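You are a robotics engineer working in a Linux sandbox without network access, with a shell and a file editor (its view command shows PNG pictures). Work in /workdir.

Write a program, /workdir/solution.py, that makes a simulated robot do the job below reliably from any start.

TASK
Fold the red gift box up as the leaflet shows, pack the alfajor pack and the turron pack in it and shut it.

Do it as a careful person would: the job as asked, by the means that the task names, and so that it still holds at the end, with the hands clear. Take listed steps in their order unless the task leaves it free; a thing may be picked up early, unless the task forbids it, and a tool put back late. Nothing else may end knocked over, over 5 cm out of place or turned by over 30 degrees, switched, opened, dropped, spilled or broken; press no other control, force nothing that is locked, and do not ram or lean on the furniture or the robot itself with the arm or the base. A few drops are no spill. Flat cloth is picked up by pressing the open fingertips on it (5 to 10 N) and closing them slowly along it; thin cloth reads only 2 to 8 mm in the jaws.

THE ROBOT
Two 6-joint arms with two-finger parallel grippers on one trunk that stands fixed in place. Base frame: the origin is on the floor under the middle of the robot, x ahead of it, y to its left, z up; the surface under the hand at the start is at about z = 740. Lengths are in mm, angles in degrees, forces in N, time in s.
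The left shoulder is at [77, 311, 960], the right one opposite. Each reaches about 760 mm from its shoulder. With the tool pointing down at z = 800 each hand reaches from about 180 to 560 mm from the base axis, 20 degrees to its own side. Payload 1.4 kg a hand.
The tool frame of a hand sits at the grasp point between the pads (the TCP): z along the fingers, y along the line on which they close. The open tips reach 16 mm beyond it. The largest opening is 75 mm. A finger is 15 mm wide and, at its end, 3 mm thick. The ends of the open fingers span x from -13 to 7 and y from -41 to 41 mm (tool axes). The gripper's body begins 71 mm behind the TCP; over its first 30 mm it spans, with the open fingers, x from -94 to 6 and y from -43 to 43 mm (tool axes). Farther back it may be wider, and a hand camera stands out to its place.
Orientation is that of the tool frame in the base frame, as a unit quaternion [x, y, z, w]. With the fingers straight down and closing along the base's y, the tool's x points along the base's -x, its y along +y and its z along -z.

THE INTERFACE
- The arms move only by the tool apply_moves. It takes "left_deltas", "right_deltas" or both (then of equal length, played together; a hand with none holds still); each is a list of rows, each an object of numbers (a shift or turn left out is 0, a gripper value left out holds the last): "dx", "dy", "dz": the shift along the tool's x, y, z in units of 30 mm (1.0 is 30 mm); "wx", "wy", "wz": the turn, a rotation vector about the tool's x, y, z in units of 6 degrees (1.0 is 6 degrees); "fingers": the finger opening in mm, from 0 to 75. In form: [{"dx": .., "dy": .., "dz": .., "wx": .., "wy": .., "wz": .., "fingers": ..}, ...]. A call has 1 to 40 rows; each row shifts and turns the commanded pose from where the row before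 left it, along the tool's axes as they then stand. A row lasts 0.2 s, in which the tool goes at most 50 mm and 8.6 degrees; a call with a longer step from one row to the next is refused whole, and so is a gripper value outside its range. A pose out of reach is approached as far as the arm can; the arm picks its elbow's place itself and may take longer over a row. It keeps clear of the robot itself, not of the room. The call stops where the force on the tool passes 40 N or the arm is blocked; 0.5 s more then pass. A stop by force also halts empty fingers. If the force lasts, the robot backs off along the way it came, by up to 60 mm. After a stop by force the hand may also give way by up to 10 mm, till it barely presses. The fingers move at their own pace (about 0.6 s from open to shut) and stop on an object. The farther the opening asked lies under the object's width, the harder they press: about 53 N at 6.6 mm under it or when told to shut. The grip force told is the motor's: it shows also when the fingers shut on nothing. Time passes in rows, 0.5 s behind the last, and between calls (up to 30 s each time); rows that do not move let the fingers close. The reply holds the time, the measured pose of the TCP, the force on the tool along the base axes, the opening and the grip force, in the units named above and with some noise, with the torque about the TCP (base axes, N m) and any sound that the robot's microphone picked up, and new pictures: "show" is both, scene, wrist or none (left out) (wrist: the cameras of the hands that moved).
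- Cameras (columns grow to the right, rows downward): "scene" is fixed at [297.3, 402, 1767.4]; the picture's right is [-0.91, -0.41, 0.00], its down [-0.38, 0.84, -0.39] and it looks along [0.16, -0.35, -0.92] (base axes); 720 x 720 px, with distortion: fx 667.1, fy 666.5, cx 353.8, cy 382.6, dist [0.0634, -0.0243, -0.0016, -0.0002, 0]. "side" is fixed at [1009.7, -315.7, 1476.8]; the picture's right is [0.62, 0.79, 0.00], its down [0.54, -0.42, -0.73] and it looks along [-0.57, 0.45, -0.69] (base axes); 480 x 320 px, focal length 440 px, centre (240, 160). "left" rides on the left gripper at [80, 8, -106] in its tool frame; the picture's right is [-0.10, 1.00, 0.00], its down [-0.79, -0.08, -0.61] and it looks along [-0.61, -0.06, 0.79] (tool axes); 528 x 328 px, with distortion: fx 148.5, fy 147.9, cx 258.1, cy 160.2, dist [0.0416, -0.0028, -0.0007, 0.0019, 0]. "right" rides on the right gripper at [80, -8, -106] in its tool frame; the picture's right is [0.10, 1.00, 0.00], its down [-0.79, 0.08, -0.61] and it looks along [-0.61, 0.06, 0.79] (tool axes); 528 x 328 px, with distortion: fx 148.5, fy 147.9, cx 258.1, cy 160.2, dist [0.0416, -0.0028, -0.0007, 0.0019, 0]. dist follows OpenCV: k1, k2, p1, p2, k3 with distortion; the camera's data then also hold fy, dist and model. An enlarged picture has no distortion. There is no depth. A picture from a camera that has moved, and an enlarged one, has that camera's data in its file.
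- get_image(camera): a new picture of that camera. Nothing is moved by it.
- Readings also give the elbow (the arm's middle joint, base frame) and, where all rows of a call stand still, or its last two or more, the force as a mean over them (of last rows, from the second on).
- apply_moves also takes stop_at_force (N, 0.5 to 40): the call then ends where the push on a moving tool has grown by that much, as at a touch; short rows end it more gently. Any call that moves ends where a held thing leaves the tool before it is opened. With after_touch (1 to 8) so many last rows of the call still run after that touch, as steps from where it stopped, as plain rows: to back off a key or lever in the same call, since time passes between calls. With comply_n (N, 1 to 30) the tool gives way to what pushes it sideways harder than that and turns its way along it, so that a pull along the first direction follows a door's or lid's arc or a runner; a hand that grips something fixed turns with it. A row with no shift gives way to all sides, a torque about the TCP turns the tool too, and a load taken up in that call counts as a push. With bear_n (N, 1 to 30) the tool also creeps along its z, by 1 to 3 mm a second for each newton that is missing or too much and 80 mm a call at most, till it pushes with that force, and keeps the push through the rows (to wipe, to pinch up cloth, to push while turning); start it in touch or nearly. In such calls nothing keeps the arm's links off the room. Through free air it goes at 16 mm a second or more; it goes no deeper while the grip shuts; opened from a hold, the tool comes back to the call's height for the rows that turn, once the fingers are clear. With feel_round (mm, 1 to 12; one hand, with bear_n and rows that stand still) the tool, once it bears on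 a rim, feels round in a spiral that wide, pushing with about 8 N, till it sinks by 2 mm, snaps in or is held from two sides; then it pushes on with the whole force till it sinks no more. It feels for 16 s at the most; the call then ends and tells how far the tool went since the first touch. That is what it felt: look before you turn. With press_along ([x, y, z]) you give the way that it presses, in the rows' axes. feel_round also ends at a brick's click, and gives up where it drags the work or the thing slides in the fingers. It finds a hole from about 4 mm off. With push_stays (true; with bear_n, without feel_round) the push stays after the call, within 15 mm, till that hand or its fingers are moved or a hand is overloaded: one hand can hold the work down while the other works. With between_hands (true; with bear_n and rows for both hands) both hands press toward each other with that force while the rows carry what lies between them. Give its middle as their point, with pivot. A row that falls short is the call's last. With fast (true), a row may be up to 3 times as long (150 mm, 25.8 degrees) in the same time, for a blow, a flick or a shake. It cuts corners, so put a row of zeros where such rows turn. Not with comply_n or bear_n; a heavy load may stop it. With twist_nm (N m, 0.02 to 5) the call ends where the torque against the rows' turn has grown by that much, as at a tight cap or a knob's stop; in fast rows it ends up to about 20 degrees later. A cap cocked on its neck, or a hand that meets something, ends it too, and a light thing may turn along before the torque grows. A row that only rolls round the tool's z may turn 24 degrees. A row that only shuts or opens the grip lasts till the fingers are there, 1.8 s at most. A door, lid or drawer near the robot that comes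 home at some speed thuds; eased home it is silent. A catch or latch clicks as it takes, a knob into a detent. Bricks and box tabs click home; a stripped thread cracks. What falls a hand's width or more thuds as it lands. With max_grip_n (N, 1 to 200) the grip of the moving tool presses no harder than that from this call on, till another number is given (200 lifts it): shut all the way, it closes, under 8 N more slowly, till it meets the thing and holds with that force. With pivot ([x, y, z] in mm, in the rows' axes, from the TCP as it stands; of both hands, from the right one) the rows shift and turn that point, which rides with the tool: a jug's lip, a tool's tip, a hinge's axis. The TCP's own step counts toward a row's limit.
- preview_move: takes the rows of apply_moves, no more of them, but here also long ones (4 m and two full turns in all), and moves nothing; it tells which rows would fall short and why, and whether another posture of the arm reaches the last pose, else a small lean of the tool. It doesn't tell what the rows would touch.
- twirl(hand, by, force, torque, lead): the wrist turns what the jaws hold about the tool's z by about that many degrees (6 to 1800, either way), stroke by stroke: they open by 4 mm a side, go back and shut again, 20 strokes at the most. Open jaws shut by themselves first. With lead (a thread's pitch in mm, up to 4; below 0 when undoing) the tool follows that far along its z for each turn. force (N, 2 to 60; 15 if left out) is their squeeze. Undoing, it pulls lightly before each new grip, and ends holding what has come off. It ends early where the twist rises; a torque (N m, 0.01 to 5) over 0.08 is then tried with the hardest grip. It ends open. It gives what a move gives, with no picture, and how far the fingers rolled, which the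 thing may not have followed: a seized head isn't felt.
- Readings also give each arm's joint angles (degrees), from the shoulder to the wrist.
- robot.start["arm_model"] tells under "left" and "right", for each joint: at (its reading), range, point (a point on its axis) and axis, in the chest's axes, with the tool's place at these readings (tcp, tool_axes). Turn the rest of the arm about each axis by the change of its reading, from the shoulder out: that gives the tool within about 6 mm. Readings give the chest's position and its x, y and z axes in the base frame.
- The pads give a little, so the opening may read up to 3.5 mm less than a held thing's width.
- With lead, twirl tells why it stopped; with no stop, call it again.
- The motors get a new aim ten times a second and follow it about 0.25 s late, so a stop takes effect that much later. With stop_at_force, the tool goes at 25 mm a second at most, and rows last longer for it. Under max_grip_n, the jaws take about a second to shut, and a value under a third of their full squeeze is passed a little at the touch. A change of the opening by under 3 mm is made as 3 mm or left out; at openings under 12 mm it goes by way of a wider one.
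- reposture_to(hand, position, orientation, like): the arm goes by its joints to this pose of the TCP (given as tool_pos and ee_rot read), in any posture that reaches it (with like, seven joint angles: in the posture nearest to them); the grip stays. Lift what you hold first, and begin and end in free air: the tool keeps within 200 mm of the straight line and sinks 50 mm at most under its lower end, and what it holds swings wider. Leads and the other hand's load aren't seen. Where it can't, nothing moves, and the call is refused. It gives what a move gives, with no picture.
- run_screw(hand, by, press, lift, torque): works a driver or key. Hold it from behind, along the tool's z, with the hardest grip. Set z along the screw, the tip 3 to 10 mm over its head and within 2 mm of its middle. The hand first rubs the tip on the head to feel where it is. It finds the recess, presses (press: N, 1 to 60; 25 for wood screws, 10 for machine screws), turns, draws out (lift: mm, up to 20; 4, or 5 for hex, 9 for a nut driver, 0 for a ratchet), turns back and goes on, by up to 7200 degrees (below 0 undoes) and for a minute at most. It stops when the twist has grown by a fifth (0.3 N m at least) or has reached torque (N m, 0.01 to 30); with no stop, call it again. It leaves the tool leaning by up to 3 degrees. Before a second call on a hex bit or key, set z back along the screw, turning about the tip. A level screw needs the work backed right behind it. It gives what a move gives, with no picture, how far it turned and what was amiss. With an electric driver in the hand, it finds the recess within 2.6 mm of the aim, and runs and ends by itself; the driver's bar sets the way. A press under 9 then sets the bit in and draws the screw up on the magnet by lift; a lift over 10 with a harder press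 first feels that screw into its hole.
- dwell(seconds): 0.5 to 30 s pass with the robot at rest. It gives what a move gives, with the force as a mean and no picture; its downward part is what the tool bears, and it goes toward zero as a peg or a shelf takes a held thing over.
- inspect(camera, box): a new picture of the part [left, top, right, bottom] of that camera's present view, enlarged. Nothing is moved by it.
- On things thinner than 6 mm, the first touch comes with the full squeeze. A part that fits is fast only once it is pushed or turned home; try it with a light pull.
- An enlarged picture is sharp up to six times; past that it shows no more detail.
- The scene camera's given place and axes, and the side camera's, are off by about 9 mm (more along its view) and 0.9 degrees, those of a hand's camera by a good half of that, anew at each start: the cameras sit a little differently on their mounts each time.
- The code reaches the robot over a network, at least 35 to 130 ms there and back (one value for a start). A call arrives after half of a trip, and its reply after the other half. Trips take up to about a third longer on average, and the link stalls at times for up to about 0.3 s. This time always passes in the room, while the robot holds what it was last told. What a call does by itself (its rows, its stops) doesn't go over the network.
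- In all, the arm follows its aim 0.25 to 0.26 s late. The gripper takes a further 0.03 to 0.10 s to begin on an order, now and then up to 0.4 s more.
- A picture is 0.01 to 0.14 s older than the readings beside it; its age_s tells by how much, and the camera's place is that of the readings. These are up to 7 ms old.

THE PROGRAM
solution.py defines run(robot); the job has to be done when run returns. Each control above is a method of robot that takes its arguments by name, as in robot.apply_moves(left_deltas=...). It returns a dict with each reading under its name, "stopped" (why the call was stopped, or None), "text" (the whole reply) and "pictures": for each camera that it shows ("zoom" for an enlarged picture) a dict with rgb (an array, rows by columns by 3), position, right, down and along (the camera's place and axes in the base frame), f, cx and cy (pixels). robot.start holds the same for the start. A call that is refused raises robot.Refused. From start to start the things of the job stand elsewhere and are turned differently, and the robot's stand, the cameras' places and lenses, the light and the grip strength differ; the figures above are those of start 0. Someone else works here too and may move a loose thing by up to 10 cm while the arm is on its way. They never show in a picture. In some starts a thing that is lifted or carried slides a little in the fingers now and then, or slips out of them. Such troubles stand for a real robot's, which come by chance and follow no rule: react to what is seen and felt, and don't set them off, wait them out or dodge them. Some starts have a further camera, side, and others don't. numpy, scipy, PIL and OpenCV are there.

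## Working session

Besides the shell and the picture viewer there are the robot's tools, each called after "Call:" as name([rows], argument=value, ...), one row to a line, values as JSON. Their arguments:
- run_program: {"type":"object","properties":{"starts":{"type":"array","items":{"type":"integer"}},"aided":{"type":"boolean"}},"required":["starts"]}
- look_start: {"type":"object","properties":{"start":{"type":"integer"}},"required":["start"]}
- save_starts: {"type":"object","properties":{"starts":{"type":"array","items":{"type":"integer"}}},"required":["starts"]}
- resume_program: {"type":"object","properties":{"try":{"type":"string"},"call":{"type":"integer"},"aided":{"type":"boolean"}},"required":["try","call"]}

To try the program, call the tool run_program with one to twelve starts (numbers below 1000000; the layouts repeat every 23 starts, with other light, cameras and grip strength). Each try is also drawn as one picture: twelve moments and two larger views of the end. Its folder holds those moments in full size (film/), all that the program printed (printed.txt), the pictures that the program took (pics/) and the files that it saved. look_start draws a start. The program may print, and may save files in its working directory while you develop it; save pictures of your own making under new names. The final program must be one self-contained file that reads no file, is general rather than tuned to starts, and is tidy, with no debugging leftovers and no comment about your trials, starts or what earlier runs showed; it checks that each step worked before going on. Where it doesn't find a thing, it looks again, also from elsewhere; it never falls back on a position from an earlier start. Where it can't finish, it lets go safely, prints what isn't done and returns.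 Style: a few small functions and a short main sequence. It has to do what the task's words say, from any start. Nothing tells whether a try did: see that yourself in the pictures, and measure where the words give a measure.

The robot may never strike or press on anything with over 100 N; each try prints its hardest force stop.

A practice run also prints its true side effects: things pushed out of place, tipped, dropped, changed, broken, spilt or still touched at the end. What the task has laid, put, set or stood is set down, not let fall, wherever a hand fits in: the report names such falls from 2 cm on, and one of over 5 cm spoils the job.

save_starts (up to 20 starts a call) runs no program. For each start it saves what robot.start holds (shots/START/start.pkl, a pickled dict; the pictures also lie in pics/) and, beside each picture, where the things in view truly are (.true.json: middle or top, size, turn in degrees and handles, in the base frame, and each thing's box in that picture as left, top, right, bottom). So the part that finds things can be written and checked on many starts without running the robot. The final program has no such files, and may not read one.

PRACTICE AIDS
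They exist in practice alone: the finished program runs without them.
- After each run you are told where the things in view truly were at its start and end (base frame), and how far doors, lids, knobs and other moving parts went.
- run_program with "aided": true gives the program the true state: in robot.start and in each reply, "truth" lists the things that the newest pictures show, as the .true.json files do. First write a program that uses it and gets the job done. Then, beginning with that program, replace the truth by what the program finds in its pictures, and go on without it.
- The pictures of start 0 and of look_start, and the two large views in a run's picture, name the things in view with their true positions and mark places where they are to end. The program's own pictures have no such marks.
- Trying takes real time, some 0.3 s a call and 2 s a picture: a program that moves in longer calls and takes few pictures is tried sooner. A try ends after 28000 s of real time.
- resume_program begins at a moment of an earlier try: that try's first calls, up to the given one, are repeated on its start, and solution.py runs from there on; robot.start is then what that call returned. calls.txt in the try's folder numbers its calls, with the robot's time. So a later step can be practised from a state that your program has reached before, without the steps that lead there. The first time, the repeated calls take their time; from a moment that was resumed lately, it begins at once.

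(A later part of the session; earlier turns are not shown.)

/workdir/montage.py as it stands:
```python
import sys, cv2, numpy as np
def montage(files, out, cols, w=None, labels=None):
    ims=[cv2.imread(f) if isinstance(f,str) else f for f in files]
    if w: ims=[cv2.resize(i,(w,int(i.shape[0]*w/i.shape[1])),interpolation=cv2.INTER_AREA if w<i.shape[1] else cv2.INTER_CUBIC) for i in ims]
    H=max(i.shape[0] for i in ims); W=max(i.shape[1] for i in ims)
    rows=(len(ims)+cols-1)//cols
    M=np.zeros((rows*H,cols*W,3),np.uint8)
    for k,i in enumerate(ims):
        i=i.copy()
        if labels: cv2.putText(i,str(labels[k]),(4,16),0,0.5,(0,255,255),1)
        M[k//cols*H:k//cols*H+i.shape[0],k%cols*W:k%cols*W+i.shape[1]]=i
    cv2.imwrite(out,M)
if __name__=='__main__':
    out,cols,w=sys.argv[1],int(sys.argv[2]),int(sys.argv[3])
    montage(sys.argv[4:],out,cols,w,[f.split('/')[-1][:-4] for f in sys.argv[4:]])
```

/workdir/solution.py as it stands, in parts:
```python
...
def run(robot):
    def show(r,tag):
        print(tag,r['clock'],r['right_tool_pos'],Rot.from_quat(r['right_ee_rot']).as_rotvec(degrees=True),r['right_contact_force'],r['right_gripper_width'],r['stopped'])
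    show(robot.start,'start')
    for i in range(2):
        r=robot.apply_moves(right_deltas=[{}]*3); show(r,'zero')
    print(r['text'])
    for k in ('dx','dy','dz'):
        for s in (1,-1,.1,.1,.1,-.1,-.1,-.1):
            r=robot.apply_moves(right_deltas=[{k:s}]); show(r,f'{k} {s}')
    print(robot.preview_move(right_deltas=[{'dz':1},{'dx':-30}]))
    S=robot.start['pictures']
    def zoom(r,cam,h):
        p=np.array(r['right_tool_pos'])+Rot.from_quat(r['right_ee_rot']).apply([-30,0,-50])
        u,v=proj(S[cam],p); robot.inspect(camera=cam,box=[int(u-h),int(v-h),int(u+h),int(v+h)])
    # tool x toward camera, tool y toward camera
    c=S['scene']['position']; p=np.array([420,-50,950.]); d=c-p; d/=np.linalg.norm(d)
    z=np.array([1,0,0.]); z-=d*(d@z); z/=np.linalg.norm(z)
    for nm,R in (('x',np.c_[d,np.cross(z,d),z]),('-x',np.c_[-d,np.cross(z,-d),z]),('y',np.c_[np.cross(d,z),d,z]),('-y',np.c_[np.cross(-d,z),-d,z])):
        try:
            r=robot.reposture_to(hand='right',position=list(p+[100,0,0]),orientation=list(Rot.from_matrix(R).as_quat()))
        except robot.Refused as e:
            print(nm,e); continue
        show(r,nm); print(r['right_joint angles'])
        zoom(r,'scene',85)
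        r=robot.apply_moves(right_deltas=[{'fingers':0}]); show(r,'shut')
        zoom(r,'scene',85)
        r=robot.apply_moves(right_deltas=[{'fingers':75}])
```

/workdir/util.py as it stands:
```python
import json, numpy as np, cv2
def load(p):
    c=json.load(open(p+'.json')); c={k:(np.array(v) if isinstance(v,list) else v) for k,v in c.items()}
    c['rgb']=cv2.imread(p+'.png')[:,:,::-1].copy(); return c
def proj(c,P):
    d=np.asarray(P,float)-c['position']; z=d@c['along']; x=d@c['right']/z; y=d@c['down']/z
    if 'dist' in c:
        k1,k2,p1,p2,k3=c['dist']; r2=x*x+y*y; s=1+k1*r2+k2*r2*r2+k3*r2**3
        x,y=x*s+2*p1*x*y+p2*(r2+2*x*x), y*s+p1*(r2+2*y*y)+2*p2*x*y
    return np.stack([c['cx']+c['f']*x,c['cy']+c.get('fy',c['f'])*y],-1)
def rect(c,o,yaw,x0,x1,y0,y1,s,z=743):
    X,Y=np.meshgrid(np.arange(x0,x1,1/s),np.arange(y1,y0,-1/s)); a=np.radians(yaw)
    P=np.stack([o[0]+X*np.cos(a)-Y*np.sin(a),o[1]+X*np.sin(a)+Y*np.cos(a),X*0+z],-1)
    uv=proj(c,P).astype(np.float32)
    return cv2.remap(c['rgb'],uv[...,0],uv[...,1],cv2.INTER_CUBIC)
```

```bash
cd /workdir; head -n 28 runs/005_start0/printed.txt; cd runs/005_start0/pics; python3 ../../../montage.py ../../../v/b.png 2 720 *zoom.png
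```

```text
start 0.0 [336.1, -207.2, 953.8] [ -0.2 179.9   0.4] [1.0, 0.1, -0.1] 75.0 None
zero 1.2 [336.1, -207.0, 953.8] [ -0.2 179.9   0.4] [0.4, 0.2, 0.2] 75.0 None
zero 2.4 [336.1, -207.0, 953.8] [ -0.2 179.9   0.4] [0.3, 1.0, 0.2] 75.0 None
clock: 2.4
left_tool_pos: [339.5, 509.8, 952.6]
left_ee_rot: [-0.002, 1.0, 0.005, 0.0]
left_contact_force: [0.4, 0.4, 0.2]
left_mean force: [-0.16, -0.05, 0.06]
left_wrist_torque: [0.0, 0.01, 0.01]
left_gripper_width: 75.0
left_grasp_force: 0.0
left_joint angles: [-32.8, 25.2, 0.0, 80.0, 74.5, 90.4, -32.6]
left_elbow: [171.0, 372.1, 1199.3]
right_tool_pos: [336.1, -207.0, 953.8]
right_ee_rot: [-0.001, 1.0, 0.002, 0.001]
right_contact_force: [0.3, 1.0, 0.2]
right_mean force: [-0.1, -0.05, -0.4]
right_wrist_torque: [-0.02, 0.01, 0.03]
right_gripper_width: 75.0
right_grasp_force: 0.2
right_joint angles: [16.1, 13.5, 0.0, 95.4, 71.0, 89.8, 15.9]
right_elbow: [137.9, -276.9, 1217.1]
right joints allow a turn about the tool's z of: [100.0, -140.0]
chest position: [-0.1, 0.1, 960.2]
chest axes: [[1.0, 0.0, 0.0], [0.0, 1.0, 0.0], [0.0, 0.0, 1.0]]
dx 1 3.1 [306.3, -207.9, 953.7] [   0.4 -179.9   -0.4] [0.6, -0.3, -0.3] 75.0 None
dx -1 3.9 [335.7, -206.6, 953.9] [  0.  179.8   0.5] [-1.5, -0.6, 0.0] 75.0 None
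dx 0.1 4.7 [333.7, -207.1, 953.5] [ -0.2 179.9   0.4] [1.4, 0.4, -0.1] 75.0 None
```

View /workdir/v/b.png

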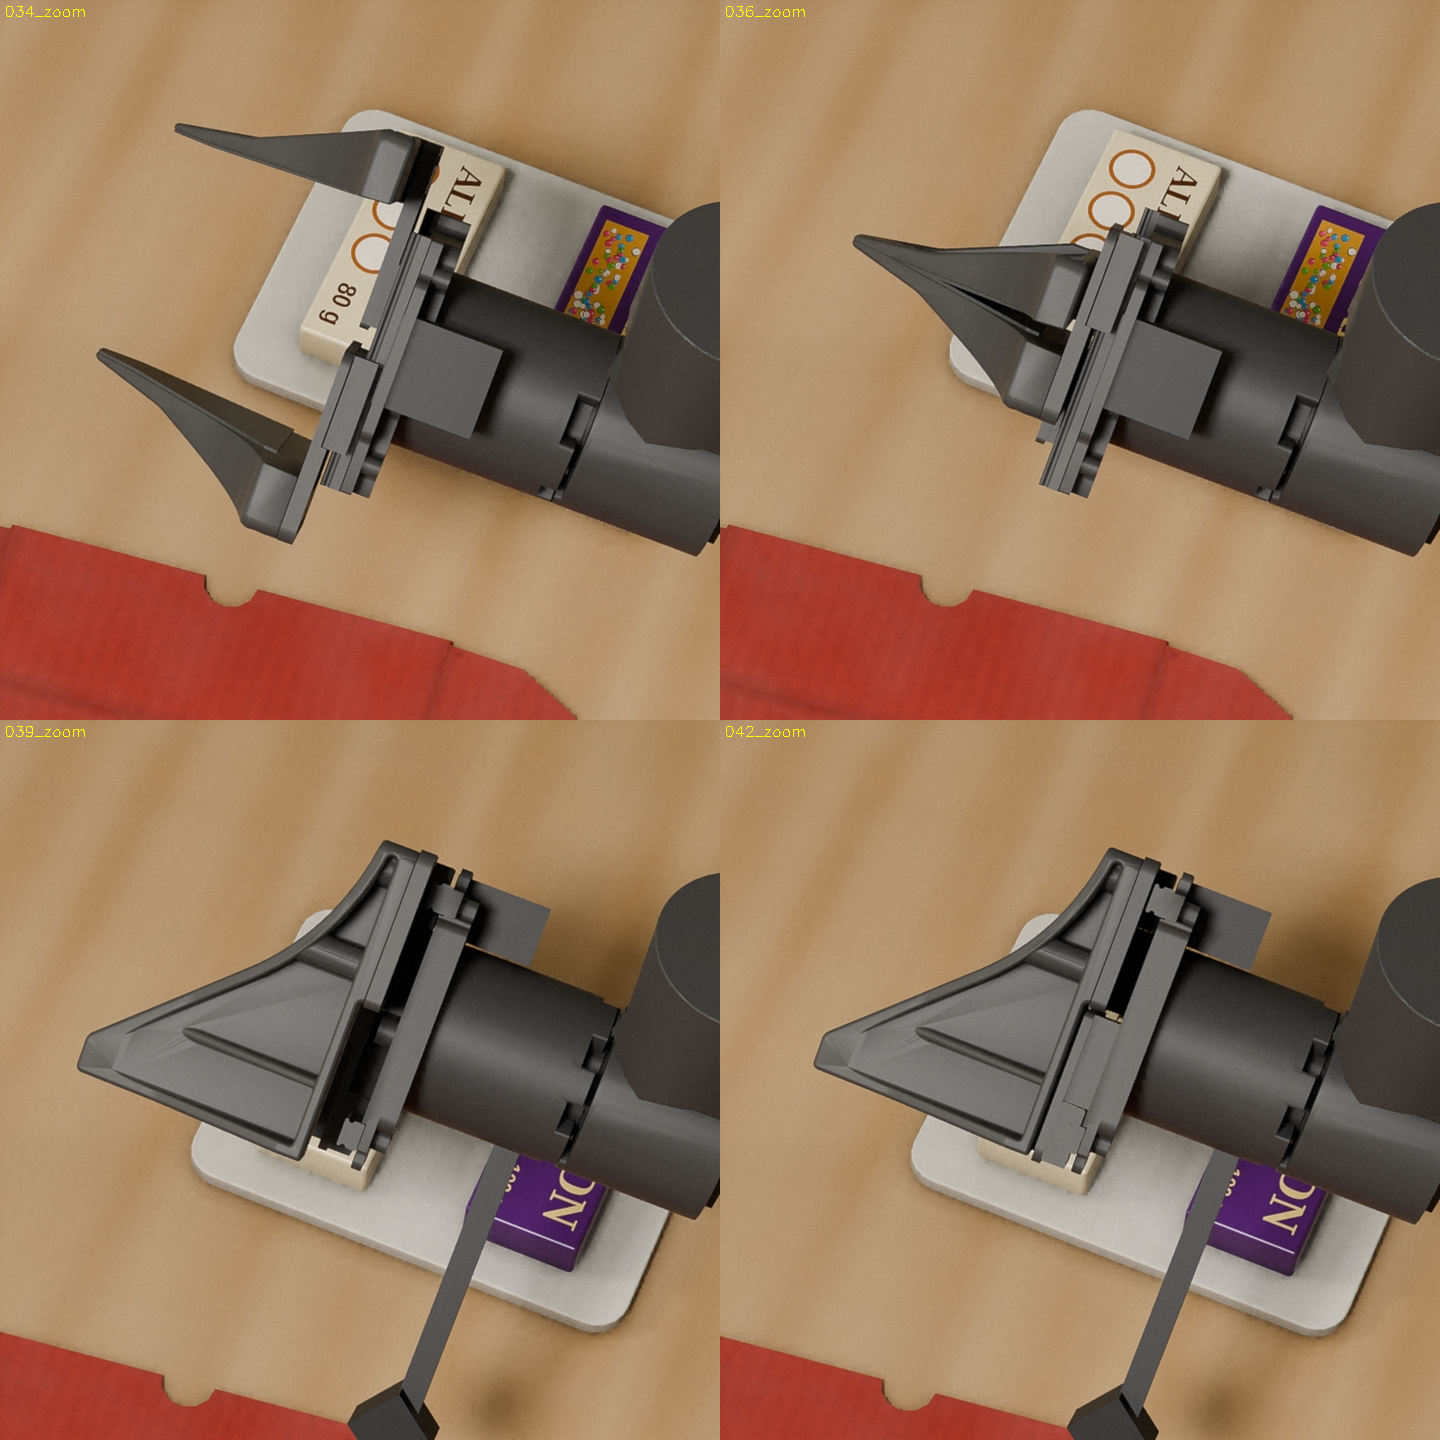

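```bash
cd /workdir; python3 - <<'E'
from util import *
from scipy.spatial.transform import Rotation as Rot
def rt(c,p,rv,ax,off):
    R=Rot.from_rotvec(rv,degrees=True); s=4
    A,Z=np.meshgrid(np.arange(-120,100,1/s),np.arange(-170,40,1/s))
    P=np.stack([A,A*0+off,Z],-1) if ax=='x' else np.stack([A*0+off,A,Z],-1)
    uv=proj(c,P@R.as_matrix().T+p).astype(np.float32)
    im=cv2.remap(c['rgb'],uv[...,0],uv[...,1],cv2.INTER_CUBIC)[:,:,::-1].copy()
    for a in range(-120,100,20):
        cv2.line(im,((a+120)*s,0),((a+120)*s,2000),(255,255,0),1); cv2.putText(im,str(a),((a+120)*s,12),0,.4,(0,0,255))
    for z in range(-160,40,20):
        cv2.line(im,(0,(z+170)*s),(2000,(z+170)*s),(255,255,0),1); cv2.putText(im,str(z),(0,(z+170)*s),0,.4,(0,0,255))
    return im
a=rt(load('runs/005_start0/pics/042_zoom'),[519.8,-50,950.2],[41.8,76.6,51.9],'x',5)
b=rt(load('runs/005_start0/pics/036_zoom'),[520.1,-49.9,950.2],[-23.8,80.5,-20.6],'y',-30)
cv2.imwrite('v/a.png',np.hstack([a,b]))
E
```

```text
(no output)
```

View /workdir/v/a.png

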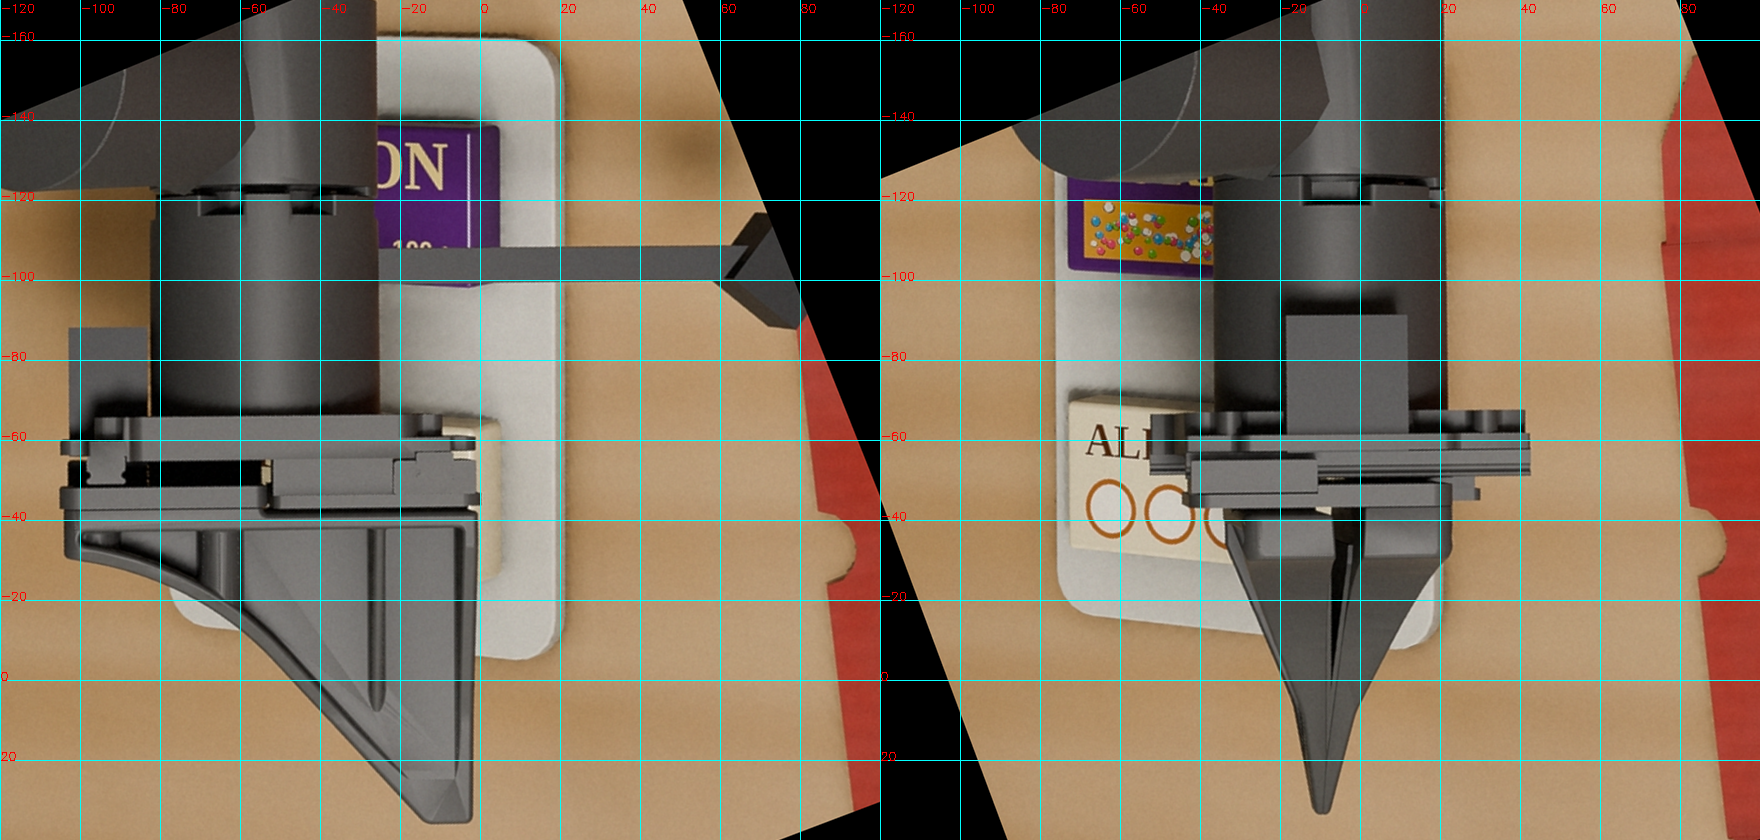

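```bash
cd /workdir
cat > lib0.py <<'E'
import numpy as np, json, pickle
from scipy.spatial.transform import Rotation as Rot
np.set_printoptions(precision=1,suppress=True,linewidth=200)
def unit(v):
    v=np.asarray(v,float); return v/np.linalg.norm(v)
def frame(z,x=None,y=None):
    z=unit(z)
    if x is not None:
        x=unit(x-z*(z@x)); return np.c_[x,np.cross(z,x),z]
    y=unit(y-z*(z@y)); return np.c_[np.cross(y,z),y,z]
def rotv(v): return Rot.from_rotvec(v,degrees=True).as_matrix()
def proj(c,P):
    d=np.asarray(P,float)-c['position']; z=d@c['along']
    return np.stack([c['cx']+c['f']*(d@c['right'])/z,c['cy']+c['f']*(d@c['down'])/z],-1)
LOG=open('log.txt','w')
def log(*a): print(*a,file=LOG,flush=True)
class Bot:
    def __init__(s,robot):
        s.robot=robot; s.r=robot.start; s.cmd={h:s.meas(h) for h in ('left','right')}; s.T={}; s.see(s.r); s.cams=dict(robot.start['pictures'])
    def see(s,r):
        for t in r.get('truth') or []: s.T[t['name'].replace('red gift box ','')]=t
    def meas(s,h): return np.array(s.r[h+'_tool_pos'],float),Rot.from_quat(s.r[h+'_ee_rot']).as_matrix()
    def rows(s,h,way,mm,deg):
        p,R=s.cmd[h]; out=[]
        for w in way:
            q,Q=w[0],w[1]; rv=Rot.from_matrix(R.T@Q).as_rotvec(degrees=True)
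            n=max(1,int(np.ceil(max(np.linalg.norm(q-p)/mm,np.linalg.norm(rv)/deg))))
            for k in range(n):
                d=(R@rotv(rv*k/n)).T@(q-p)/n/30; t=rv/n/6
                row=dict(dx=d[0],dy=d[1],dz=d[2],wx=t[0],wy=t[1],wz=t[2])
                if len(w)>2: row['fingers']=w[2]
                out.append({a:float(b) for a,b in row.items()})
            p,R=q,Q
        s.cmd[h]=(p,R); return out
    def move(s,h,way,mm=30,deg=8,**kw):
        rows=s.rows(h,way,mm,deg)
        for i in range(0,len(rows),40):
            s.r=s.robot.apply_moves(**{h+'_deltas':rows[i:i+40]},**kw); s.see(s.r)
            if s.r['stopped']:
                log('STOP',h,s.r['stopped']); s.cmd[h]=s.meas(h); break
        if 'sound' in s.r['text'].lower() or 'click' in s.r['text']: log([l for l in s.r['text'].split('\n') if 'sound' in l.lower() or 'click' in l])
        return s.r
    def jump(s,h,p,R,**kw):
        s.r=s.robot.reposture_to(hand=h,position=[float(v) for v in p],orientation=[float(v) for v in Rot.from_matrix(R).as_quat()],**kw); s.cmd[h]=(np.array(p,float),R)
    def state(s,h,tag=''):
        p,R=s.meas(h); c,C=s.cmd[h]
        log(tag,h,s.r['clock'],'p',p,'err',p-c,Rot.from_matrix(R@C.T).as_rotvec(degrees=True),'F',s.r[h+'_contact_force'],'w',s.r[h+'_gripper_width'],'q',s.r[h+'_joint angles'])
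    def zoom(s,cam,p,mm):
        c=s.cams[cam]; u,v=proj(c,p); h=c['f']*mm/((p-c['position'])@c['along']); H,W=c['rgb'].shape[:2]
        r=s.robot.inspect(camera=cam,box=[int(max(0,u-h)),int(max(0,v-h)),int(min(W,u+h)),int(min(H,v+h))]); s.see(r)
        log('   truth',{t['name'].replace('red gift box ',''):t['now'] if 'now' in t else (t['centre'],t['yaw'],t['tilt']) for t in r.get('truth') or [] if abs(t.get('now',0))>0.5 or t['name']=='red gift box'})
        return r
    def box(s):
        b=s.T['red gift box']; return np.array([*b['centre'][:2],740.]),rotv([0,0,b['yaw']])
E
cat > exp.py <<'E'
def run(robot):
    b=Bot(robot); o,B=b.box(); X,Y,Z=B.T
    def tcp(tip,R,pt=(1,0,16)): return o+B@np.array(tip,float)-R@np.array(pt,float)
    # holder
    Rh=frame(-Z*np.cos(.6)+unit([1,1,0])*np.sin(.6),x=-unit([1,1,0]))
    b.move('right',[(tcp([30,0,120],Rh),Rh,0)]); b.state('right')
    b.move('right',[(tcp([30,0,25],Rh),Rh)]); b.state('right')
    for z in (15,10,5,0,-5,-10):
        b.move('right',[(tcp([30,0,z],Rh),Rh)]); b.state('right',z)
    t=np.radians(35)
    Rl=frame(-Z*np.cos(t)+X*np.sin(t),y=-X)
    pt=(1,0,16)
    b.move('left',[(tcp([-255,0,120],Rl),Rl,0)]); b.state('left')
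    b.move('left',[(tcp([-255,0,25],Rl),Rl)]); b.state('left')
    for z in (15,10,5,0,-5,-8):
        b.move('left',[(tcp([-255,0,z],Rl),Rl)]); b.state('left',z)
    b.zoom('side',o+B@[-200,0,0],120)
    for x in (-240,-230,-220,-210):
        b.move('left',[(tcp([x,0,-6],Rl),Rl)],mm=5); b.state('left',x)
        b.zoom('side',o+B@[-200,0,0],120)
    for x,z in ((-207,5),(-203,20),(-180,50)):
        b.move('left',[(tcp([x,0,z],Rl),Rl)],mm=5); b.state('left',z)
        b.zoom('side',o+B@[-200,0,0],120)
E
cat lib0.py exp.py > solution.py
```

```text
(no output)
```

Call:
run_program(starts=[18], aided=true)

```text
start 18: the program ran to its end; ended at 31 s after 31 calls; force stops 3, the hardest at 40 N; side effects: sweet box is still touched; picture: runs/006_start18/film.png
truly, at the start (base frame, mm): red gift box middle [455.0, 107.0, 741.0], turned -83.0 degrees; alfajor pack middle [542.0, -236.0, 758.0], turned 83.0 degrees; red gift box inside top [459.0, 107.0, 743.0], turned -83.0 degrees; turron pack middle [453.0, -224.0, 758.0], turned 83.0 degrees; red gift box front wall middle [364.0, 95.0, 741.0], turned to 0.0 degrees (shut 90.0, open 0.0); red gift box left front ear middle [351.0, 211.0, 741.0], turned to -0.0 degrees (shut 90.0, open 0.0); red gift box right front ear middle [380.0, -20.0, 741.0], turned to -0.0 degrees (shut 90.0, open 0.0); red gift box left outer wall middle [439.0, 232.0, 741.0], turned to -0.0 degrees (shut 90.0, open 0.0); red gift box left wall top middle [434.0, 267.0, 741.0], turned to 0.0 degrees (shut 90.0, open 0.0); red gift box right outer wall middle [470.0, -18.0, 741.0], turned to -0.0 degrees (shut 90.0, open 0.0); red gift box left inner wall middle [430.0, 302.0, 741.0], turned to 0.0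 degrees (shut 90.0, open 0.0); red gift box right wall top middle [475.0, -54.0, 741.0], turned to 0.0 degrees (shut 90.0, open 0.0); red gift box back wall middle [546.0, 118.0, 741.0], turned to -0.0 degrees (shut 90.0, open 0.0); red gift box right inner wall middle [479.0, -89.0, 741.0], turned to 0.0 degrees (shut 90.0, open 0.0); red gift box left back ear middle [530.0, 233.0, 741.0], turned to 0.0 degrees (shut 90.0, open 0.0); red gift box right back ear middle [559.0, 3.0, 741.0], turned to 0.0 degrees (shut 90.0, open 0.0)
truly, at the end (base frame, mm): red gift box middle [461.0, 108.0, 741.0], turned -83.0 degrees; alfajor pack middle [542.0, -236.0, 758.0], turned 83.0 degrees; red gift box inside top [465.0, 108.0, 743.0], turned -83.0 degrees; turron pack middle [453.0, -224.0, 758.0], turned 83.0 degrees; red gift box left inner wall middle [436.0, 303.0, 742.0], turned to -0.0 degrees (shut 90.0, open 0.0); red gift box left wall top middle [441.0, 268.0, 742.0], turned to -0.0 degrees (shut 90.0, open 0.0); red gift box left outer wall middle [445.0, 233.0, 742.0], turned to 0.0 degrees (shut 90.0, open 0.0); red gift box right outer wall middle [477.0, -17.0, 742.0], turned to 0.0 degrees (shut 90.0, open 0.0); red gift box front wall middle [371.0, 96.0, 742.0], turned to 0.2 degrees (shut 90.0, open 0.0); red gift box back wall middle [552.0, 119.0, 741.0], turned to -0.0 degrees (shut 90.0, open 0.0); red gift box right front ear middle [387.0, -19.0, 742.0], turned to 0.0 degrees (shut 90.0, open 0.0); red gift box right wall top middle [482.0, -53.0, 742.0], turned to -0.0 degrees (shut 90.0, open 0.0); red gift box right back ear middle [566.0, 4.0, 742.0], turned to 0.0 degrees (shut 90.0, open 0.0); red gift box left front ear middle [357.0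, 211.0, 742.0], turned to -0.0 degrees (shut 90.0, open 0.0); red gift box left back ear middle [536.0, 234.0, 742.0], turned to 0.1 degrees (shut 90.0, open 0.0); red gift box right inner wall middle [487.0, -88.0, 742.0], turned to -0.0 degrees (shut 90.0, open 0.0)
truly, parts that move: red gift box front wall turns from 90 (shut) to 0 (open) degrees: 0 at the start, 0 to 0.2 on the way, 0.2 at the end; red gift box left front ear turns from 90 (shut) to 0 (open) degrees: -0 at the start, -0 to -0 on the way, -0 at the end; red gift box right front ear turns from 90 (shut) to 0 (open) degrees: -0 at the start, -0 to -0 on the way, 0 at the end; red gift box left outer wall turns from 90 (shut) to 0 (open) degrees: -0 at the start, -0 to -0 on the way, 0 at the end; red gift box left wall top turns from 90 (shut) to 0 (open) degrees: 0 at the start, 0 to 0 on the way, -0 at the end; red gift box right outer wall turns from 90 (shut) to 0 (open) degrees: -0 at the start, -0 to 0.1 on the way, 0 at the end; red gift box left inner wall turns from 90 (shut) to 0 (open) degrees: 0 at the start, 0 to 0 on the way, -0 at the end; red gift box right wall top turns from 90 (shut) to 0 (open) degrees: 0 at the start, 0 to 0 on the way, -0 at the end
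```

```bash
cd /workdir; d=$(ls -d runs/* | tail -1); cat $d/log.txt; python3 montage.py v/b.png 4 450 $d/pics/*zoom.png
```

```text
 right 4.6 p [450.8  71.3 876.1] err [-2.1 -0.1  2.3] [ 0.3  0.  -0.5] F [-0.8, -2.2, 0.1] w 0.0 q [43.3, 41.2, 0.0, 76.2, 28.1, 89.1, -0.8]
 right 5.9 p [451.2  70.2 780.8] err [-1.7 -1.2  2. ] [ 0.1 -0.1 -0.2] F [0.1, 0.5, 0.5] w 0.0 q [43.3, 49.6, 0.0, 84.5, 11.3, 89.1, -1.3]
15 right 6.7 p [451.6  70.3 770.8] err [-1.3 -1.1  2. ] [ 0.  -0.1 -0.1] F [-2.4, -1.7, 2.4] w 0.0 q [43.2, 50.9, 0.0, 84.6, 10.1, 89.1, -1.4]
10 right 7.4 p [451.6  70.  769.4] err [-1.3 -1.4  5.6] [ 0.   0.  -0.1] F [-3.3, -2.1, 10.1] w 0.0 q [43.2, 51.0, 0.0, 84.7, 9.8, 89.1, -1.4]
5 right 8.2 p [451.   70.4 768.1] err [-1.9 -1.   9.3] [ 0.1 -0.1 -0.2] F [-4.0, -4.1, 15.4] w 0.0 q [43.3, 51.2, 0.0, 84.7, 9.8, 89.1, -1.3]
0 right 9.0 p [450.8  70.3 766.7] err [-2.1 -1.1 12.9] [-0.   0.1 -0.1] F [-7.9, -5.8, 22.6] w 0.0 q [43.3, 51.3, 0.0, 84.7, 9.6, 89.1, -1.3]
-5 right 9.7 p [452.1  70.6 765.5] err [-0.8 -0.8 16.7] [ 0.1 -0.1 -0.2] F [-9.2, -8.2, 29.1] w 0.0 q [43.2, 51.6, 0.0, 84.6, 9.3, 89.1, -1.3]
STOP right stopped in row 1 (right hand): the force on the tool passed its limit at 40 N (the readings are from after the stop); the commanded pose is now the measured one
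-10 right 10.6 p [455.6  75.4 770.7] err [0. 0. 0.] [0. 0. 0.] F [-1.2, 0.9, 3.6] w 0.4 q [43.2, 51.5, 0.0, 83.9, 9.1, 88.7, -1.0]
 left 13.6 p [422.3 369.3 872.2] err [-1.5 -0.  -0.9] [ 0.5  0.2 -0.1] F [-0.7, -1.3, -0.3] w 0.0 q [-23.1, 43.3, 0.0, 76.7, 70.9, 57.0, -19.3]
 left 14.9 p [423.7 370.2 778.3] err [-0.1  0.9  0.2] [0.5 0.3 0. ] F [0.1, -0.1, 0.9] w 0.0 q [-23.1, 52.8, 0.0, 82.5, 55.7, 57.1, -19.4]
15 left 15.7 p [423.6 370.  769.1] err [-0.2  0.7  1. ] [ 0.5  0.3 -0.1] F [0.5, 0.2, -0.2] w 0.0 q [-23.1, 53.8, 0.0, 82.9, 54.3, 57.1, -19.4]
10 left 16.4 p [424.  369.9 764. ] err [0.2 0.6 0.9] [ 0.5  0.2 -0.1] F [-0.4, -0.4, -0.4] w 0.0 q [-23.0, 54.5, 0.0, 82.9, 53.6, 57.1, -19.4]
5 left 17.2 p [424.  369.6 759.3] err [0.2 0.3 1.2] [ 0.4  0.3 -0.1] F [-1.2, -0.3, 0.2] w 0.0 q [-23.0, 55.3, 0.0, 82.7, 53.1, 57.1, -19.4]
0 left 18.1 p [424.  370.3 755.2] err [0.2 1.  2.1] [0.4 0.3 0. ] F [0.1, 1.0, 2.3] w 0.0 q [-23.1, 55.9, 0.0, 82.6, 52.7, 57.0, -19.4]
-5 left 18.8 p [423.8 369.4 754.4] err [0.  0.1 6.3] [-0.2  0.1  0.2] F [0.7, 3.1, 6.8] w 0.0 q [-23.3, 55.9, 0.0, 82.9, 52.3, 56.4, -19.4]
-8 left 19.6 p [423.9 369.3 753.3] err [ 0.1 -0.   8.2] [-0.6  0.   0.4] F [-0.3, 5.2, 12.8] w 0.0 q [-23.4, 56.2, 0.0, 82.9, 52.1, 56.0, -19.4]
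   truth {'red gift box': ([460.0, 109.0, 741.0], -83.0, 0)}
-240 left 21.1 p [424.2 365.6 753.6] err [-1.4 11.2  6.5] [2.  0.1 0.1] F [0.8, 14.3, 17.4] w 0.0 q [-22.1, 54.5, 0.0, 84.9, 50.0, 58.2, -17.7]
   truth {'red gift box': ([460.0, 109.0, 741.0], -83.0, 0)}
-230 left 22.1 p [423.1 363.1 752.5] err [-3.7 18.6  5.4] [ 3.9  0.8 -0.3] F [-0.3, 18.6, 22.1] w 0.0 q [-21.1, 53.8, 0.0, 85.9, 49.1, 60.1, -16.7]
   truth {'red gift box': ([460.0, 109.0, 741.0], -83.0, 0)}
-220 left 23.3 p [422.8 360.8 752.3] err [-5.3 26.2  5.2] [ 6.2  0.7 -1. ] F [-0.6, 22.0, 25.3] w 0.0 q [-20.0, 52.6, 0.0, 87.3, 47.6, 62.1, -15.8]
   truth {'red gift box': ([460.0, 109.0, 741.0], -83.0, 0)}
STOP left stopped in row 2 (left hand): the force on the tool passed its limit at 40 N (the readings are from after the stop); the commanded pose is now the measured one
-210 left 24.5 p [423.6 361.3 755.5] err [0. 0. 0.] [0. 0. 0.] F [2.0, 4.4, 9.8] w 0.0 q [-19.3, 51.6, 0.0, 87.7, 47.5, 64.0, -15.3]
   truth {'red gift box': ([460.0, 109.0, 741.0], -83.0, 0)}
STOP left stopped in row 8 (left hand): the force on the tool passed its limit at 40 N (the readings are from after the stop); the commanded pose is now the measured one
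5 left 26.6 p [425.9 350.7 756.4] err [0. 0. 0.] [0. 0. 0.] F [1.2, 2.4, 4.6] w 0.0 q [-18.5, 51.4, 0.0, 88.4, 46.4, 62.2, -13.9]
   truth {'red gift box': ([460.0, 109.0, 741.0], -83.0, 0)}
20 left 28.8 p [429.5 317.3 771.3] err [-0.6 -0.4 -1.8] [-0.1  0.1 -0.4] F [0.6, 0.3, -0.2] w 0.0 q [-16.2, 50.5, 0.0, 89.1, 47.4, 55.5, -11.7]
   truth {'red gift box': ([461.0, 108.0, 741.0], -83.0, 0)}
50 left 31.0 p [431.8 294.  800.6] err [-1.1 -0.9 -2.5] [ 0.   0.1 -0.4] F [0.0, -0.2, -0.2] w 0.0 q [-13.1, 45.6, 0.0, 90.4, 48.8, 55.3, -7.8]
   truth {'red gift box': ([461.0, 108.0, 741.0], -83.0, 0)}
```

View /workdir/v/b.png

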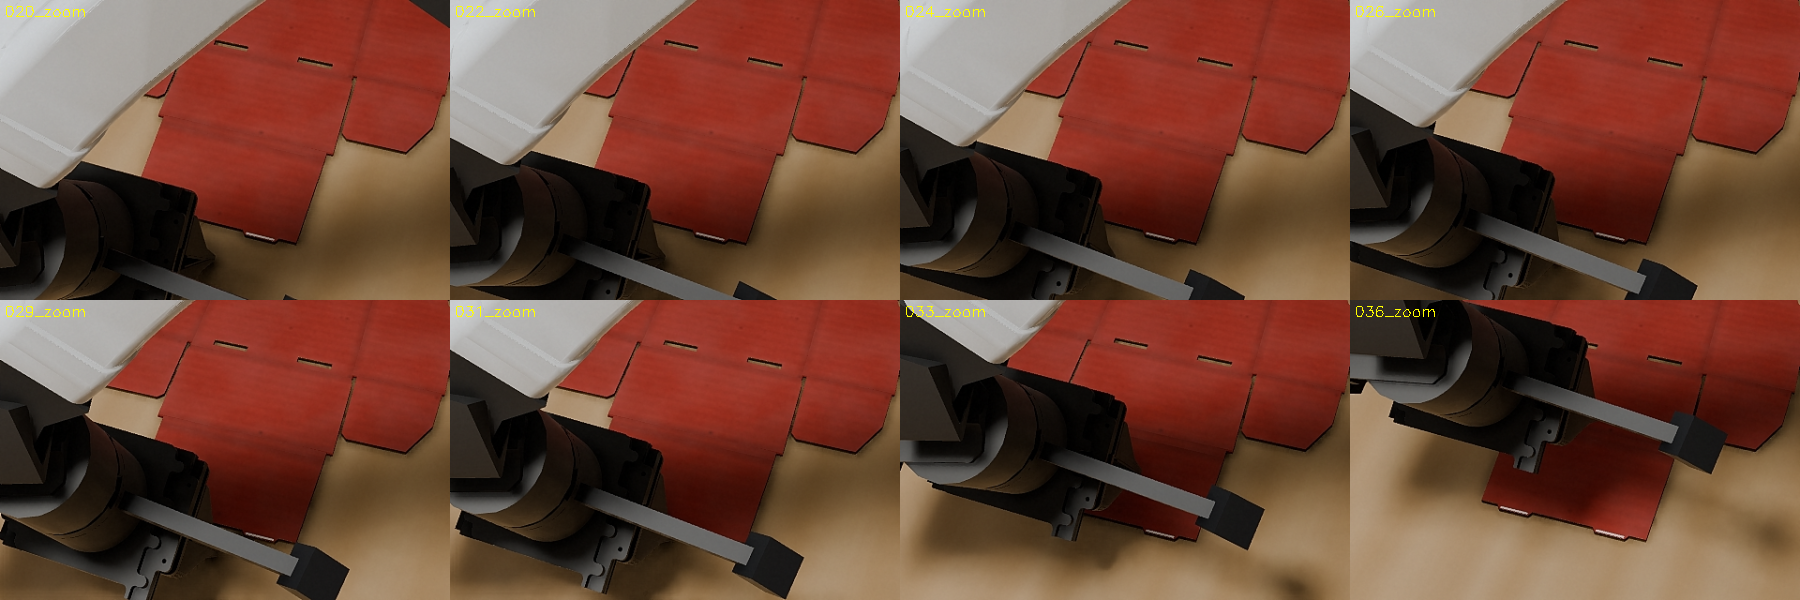

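```bash
cd /workdir; cat >> lib0.py <<'E'
import time
def touch(b,h,d,dist,f=4,mm=1.5):
    p,R=b.cmd[h]; d=np.array(d,float)
    r=b.move(h,[(p+d*dist,R)],mm=mm,stop_at_force=f)
    b.state(h,'touch'); F=-np.array(r[h+'_contact_force'])@d
    return b.meas(h)[0]-d*0.2*max(F,0)
E
cat > exp.py <<'E'
def run(robot):
    t0=time.time()
    b=Bot(robot); o,B=b.box(); X,Y,Z=B.T
    def tcp(tip,R,pt=(1,0,16)): return o+B@np.array(tip,float)-R@np.array(pt,float)
    Rh=frame(-Z*np.cos(.6)+unit([1,1,0])*np.sin(.6),x=-unit([1,1,0]))
    b.move('right',[(tcp([60,-20,120],Rh),Rh,0),(tcp([60,-20,30],Rh),Rh)]); b.state('right')
    p=touch(b,'right',-Z,40); b.move('right',[(p-Z*8,Rh)]); b.state('right')
    t=np.radians(30)
    Rl=frame(-Z*np.cos(t)+X*np.sin(t),y=-X)
    b.move('left',[(tcp([-250,0,120],Rl),Rl,0),(tcp([-250,0,20],Rl),Rl)]); b.state('left')
    p=touch(b,'left',-Z,40)
    b.move('left',[(p+Z*1,Rl)]); b.state('left')
    log('wall',time.time()-t0)
    b.zoom('scene',o+B@[-200,0,0],120)
    log('wall',time.time()-t0)
    for x in (5,10,15,20,25,30):
        b.move('left',[(p+Z*1+X*x,Rl)],mm=2); b.state('left',x)
    b.zoom('scene',o+B@[-200,0,0],120)
    for x,z in ((31,8),(33,20),(45,50),(80,80)):
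        b.move('left',[(p+Z*z+X*x,Rl)],mm=4); b.state('left',z)
        b.zoom('scene',o+B@[-150,0,0],140)
    log('wall',time.time()-t0)
E
cat lib0.py exp.py > solution.py
```

```text
(no output)
```

Call:
run_program(starts=[18], aided=true)

```text
start 18: the program ran to its end; ended at 32 s after 22 calls; force stops 0; side effects: sweet box is still touched; picture: runs/007_start18/film.png
truly, at the start (base frame, mm): red gift box middle [455.0, 107.0, 741.0], turned -83.0 degrees; alfajor pack middle [542.0, -236.0, 758.0], turned 83.0 degrees; red gift box inside top [459.0, 107.0, 743.0], turned -83.0 degrees; turron pack middle [453.0, -224.0, 758.0], turned 83.0 degrees; red gift box front wall middle [364.0, 95.0, 741.0], turned to 0.0 degrees (shut 90.0, open 0.0); red gift box left front ear middle [351.0, 211.0, 741.0], turned to -0.0 degrees (shut 90.0, open 0.0); red gift box right front ear middle [380.0, -20.0, 741.0], turned to -0.0 degrees (shut 90.0, open 0.0); red gift box left outer wall middle [439.0, 232.0, 741.0], turned to -0.0 degrees (shut 90.0, open 0.0); red gift box left wall top middle [434.0, 267.0, 741.0], turned to 0.0 degrees (shut 90.0, open 0.0); red gift box right outer wall middle [470.0, -18.0, 741.0], turned to -0.0 degrees (shut 90.0, open 0.0); red gift box left inner wall middle [430.0, 302.0, 741.0], turned to 0.0 degrees (shut 90.0, open 0.0); red gift box right wall top middle [475.0, -54.0, 741.0], turned to 0.0 degrees (shut 90.0, open 0.0); red gift box back wall middle [546.0, 118.0, 741.0], turned to -0.0 degrees (shut 90.0, open 0.0); red gift box right inner wall middle [479.0, -89.0, 741.0], turned to 0.0 degrees (shut 90.0, open 0.0); red gift box left back ear middle [530.0, 233.0, 741.0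], turned to 0.0 degrees (shut 90.0, open 0.0); red gift box right back ear middle [559.0, 3.0, 741.0], turned to 0.0 degrees (shut 90.0, open 0.0)
truly, at the end (base frame, mm): red gift box middle [458.0, 106.0, 741.0], turned -84.0 degrees; alfajor pack middle [542.0, -236.0, 758.0], turned 83.0 degrees; red gift box inside top [462.0, 106.0, 743.0], turned -84.0 degrees; turron pack middle [453.0, -224.0, 758.0], turned 83.0 degrees; red gift box right outer wall middle [470.0, -20.0, 742.0], turned to 0.0 degrees (shut 90.0, open 0.0); red gift box right front ear middle [380.0, -19.0, 742.0], turned to 0.0 degrees (shut 90.0, open 0.0); red gift box right wall top middle [474.0, -55.0, 742.0], turned to -0.0 degrees (shut 90.0, open 0.0); red gift box left inner wall middle [439.0, 302.0, 742.0], turned to -0.0 degrees (shut 90.0, open 0.0); red gift box left wall top middle [442.0, 267.0, 742.0], turned to -0.0 degrees (shut 90.0, open 0.0); red gift box front wall middle [367.0, 97.0, 742.0], turned to 0.0 degrees (shut 90.0, open 0.0); red gift box left outer wall middle [446.0, 231.0, 742.0], turned to 0.0 degrees (shut 90.0, open 0.0); red gift box right back ear middle [559.0, -1.0, 742.0], turned to 0.0 degrees (shut 90.0, open 0.0); red gift box right inner wall middle [477.0, -91.0, 742.0], turned to -0.0 degrees (shut 90.0, open 0.0); red gift box left front ear middle [357.0, 213.0, 742.0], turned to -0.0 degrees (shut 90.0, open 0.0); red gift box back wall middle [549.0, 115.0, 741.0], turned to -0.0 degrees (shut 90.0, open 0.0); red gift box left back ear middle [536.0, 230.0, 742.0], turned to 0.0 degrees (shut 90.0, open 0.0)
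truly, parts that move: red gift box front wall turns from 90 (shut) to 0 (open) degrees: 0 at the start, 0 to 0 on the way, 0 at the end; red gift box left front ear turns from 90 (shut) to 0 (open) degrees: -0 at the start, -0 to -0 on the way, -0 at the end; red gift box right front ear turns from 90 (shut) to 0 (open) degrees: -0 at the start, -0 to -0 on the way, 0 at the end; red gift box left outer wall turns from 90 (shut) to 0 (open) degrees: -0 at the start, -0 to -0 on the way, 0 at the end; red gift box left wall top turns from 90 (shut) to 0 (open) degrees: 0 at the start, 0 to 0 on the way, -0 at the end; red gift box right outer wall turns from 90 (shut) to 0 (open) degrees: -0 at the start, -0 to -0 on the way, 0 at the end; red gift box left inner wall turns from 90 (shut) to 0 (open) degrees: 0 at the start, 0 to 0 on the way, -0 at the end; red gift box right wall top turns from 90 (shut) to 0 (open) degrees: 0 at the start, 0 to 0 on the way, -0 at the end
```

```bash
cd /workdir; d=$(ls -d runs/* | tail -1); cat $d/log.txt | cut -c1-170; python3 montage.py v/b.png 3 400 $d/pics/*zoom.png
```

```text
 right 5.0 p [436.6  40.5 785.3] err [-0.1  1.3  1.5] [-0.   0.2 -0.2] F [0.4, -0.9, 0.7] w 0.0 q [41.8, 43.4, 0.0, 95.0, 7.4, 88.2, -2.5]
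STOP right stopped in row 12 (right hand): the force on the tool changed by as much as was asked; the commanded pose now lies on the row's line, as far along as the tool 
touch right 7.9 p [436.7  39.6 771. ] err [0. 0. 0.] [0. 0. 0.] F [0.3, 0.3, 1.4] w 0.0 q [41.7, 45.2, 0.0, 95.5, 5.1, 88.2, -2.6]
 right 8.6 p [436.7  39.2 768.6] err [ 0.  -0.4  5.3] [-0.2  0.2 -0.2] F [-4.1, -3.0, 11.4] w 0.0 q [41.6, 45.5, 0.0, 95.6, 4.9, 88.2, -2.6]
 left 12.4 p [422.2 363.1 773.4] err [-2.4 -0.1 -0.5] [ 0.2 -0.   0. ] F [0.0, 0.6, 0.2] w 0.0 q [-20.8, 50.1, 0.0, 86.9, 50.9, 61.1, -15.8]
STOP left stopped in row 16 (left hand): the force on the tool changed by as much as was asked; the commanded pose now lies on the row's line, as far along as the tool go
touch left 16.0 p [423.6 363.5 756. ] err [0. 0. 0.] [0. 0. 0.] F [0.7, 0.6, 3.2] w 0.0 q [-20.9, 52.9, 0.0, 86.3, 48.9, 61.0, -15.8]
 left 16.8 p [423.9 363.1 756.4] err [ 0.3 -0.4 -1.2] [ 0.   0.2 -0. ] F [-0.2, 1.3, -0.5] w 0.0 q [-20.8, 52.8, 0.0, 86.3, 48.9, 61.0, -15.8]
wall 34.71534037590027
   truth {'red gift box': ([455.0, 107.0, 741.0], -83.0, 0)}
wall 36.02620768547058
5 left 18.0 p [424.1 360.3 756.2] err [-0.1  1.8 -1.4] [-0.1  0.3 -0.1] F [1.1, 2.0, 2.6] w 0.0 q [-20.4, 52.7, 0.0, 86.6, 48.6, 61.0, -15.5]
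10 left 19.2 p [425.5 354.4 757. ] err [ 0.7  0.8 -0.6] [ 0.  -0.1 -0.3] F [2.5, 1.2, -1.1] w 0.0 q [-19.6, 52.1, 0.0, 87.5, 47.6, 60.8, -14.8]
15 left 20.3 p [425.8 349.2 756.6] err [ 0.4  0.6 -1. ] [ 0.2  0.  -0.4] F [-0.1, -0.2, -0.5] w 0.0 q [-18.9, 51.8, 0.0, 88.0, 47.0, 60.8, -14.0]
20 left 21.5 p [426.4 345.6 756.5] err [ 0.4  2.  -1.1] [ 0.2 -0.2 -0.3] F [0.8, 1.9, 0.0] w 0.0 q [-18.4, 51.5, 0.0, 88.7, 46.2, 60.8, -13.4]
25 left 22.6 p [426.4 344.5 756.3] err [-0.2  5.8 -1.3] [ 0.9 -0.2 -0.4] F [0.2, 4.9, 3.1] w 0.0 q [-18.0, 51.2, 0.0, 89.0, 45.8, 61.4, -13.1]
30 left 23.8 p [426.8 343.1 756.1] err [-0.5  9.4 -1.5] [ 1.8 -0.1 -0.5] F [0.8, 6.9, 5.8] w 0.0 q [-17.4, 50.8, 0.0, 89.5, 45.2, 62.3, -12.4]
   truth {'red gift box': ([455.0, 107.0, 741.0], -83.0, 0)}
8 left 24.8 p [427.8 334.7 762.4] err [ 0.4  2.  -2.2] [ 0.4 -0.1 -0.4] F [0.3, 0.0, -0.3] w 0.0 q [-16.8, 50.1, 0.0, 89.7, 45.7, 60.9, -11.7]
   truth {'red gift box': ([458.0, 106.0, 741.0], -84.0, 0)}
20 left 26.2 p [427.7 332.2 774.3] err [ 0.1  1.5 -2.3] [ 0.3 -0.2 -0.3] F [0.2, 0.7, -0.6] w 0.0 q [-16.6, 48.4, 0.0, 89.8, 47.1, 60.7, -11.4]
   truth {'red gift box': ([458.0, 106.0, 741.0], -84.0, 0)}
50 left 28.7 p [429.  320.3 804.2] err [-0.1  1.5 -2.4] [ 0.2 -0.3 -0.3] F [0.8, -0.2, -0.5] w 0.0 q [-15.0, 44.2, 0.0, 89.8, 50.5, 60.5, -9.5]
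   truth {'red gift box': ([458.0, 106.0, 741.0], -84.0, 0)}
80 left 31.7 p [433.1 285.  834.2] err [-0.2  0.9 -2.4] [ 0.2 -0.3 -0.2] F [0.1, 0.0, 0.1] w 0.0 q [-10.1, 39.6, 0.0, 90.3, 51.8, 60.2, -3.8]
   truth {'red gift box': ([458.0, 106.0, 741.0], -84.0, 0)}
wall 75.29075765609741
```

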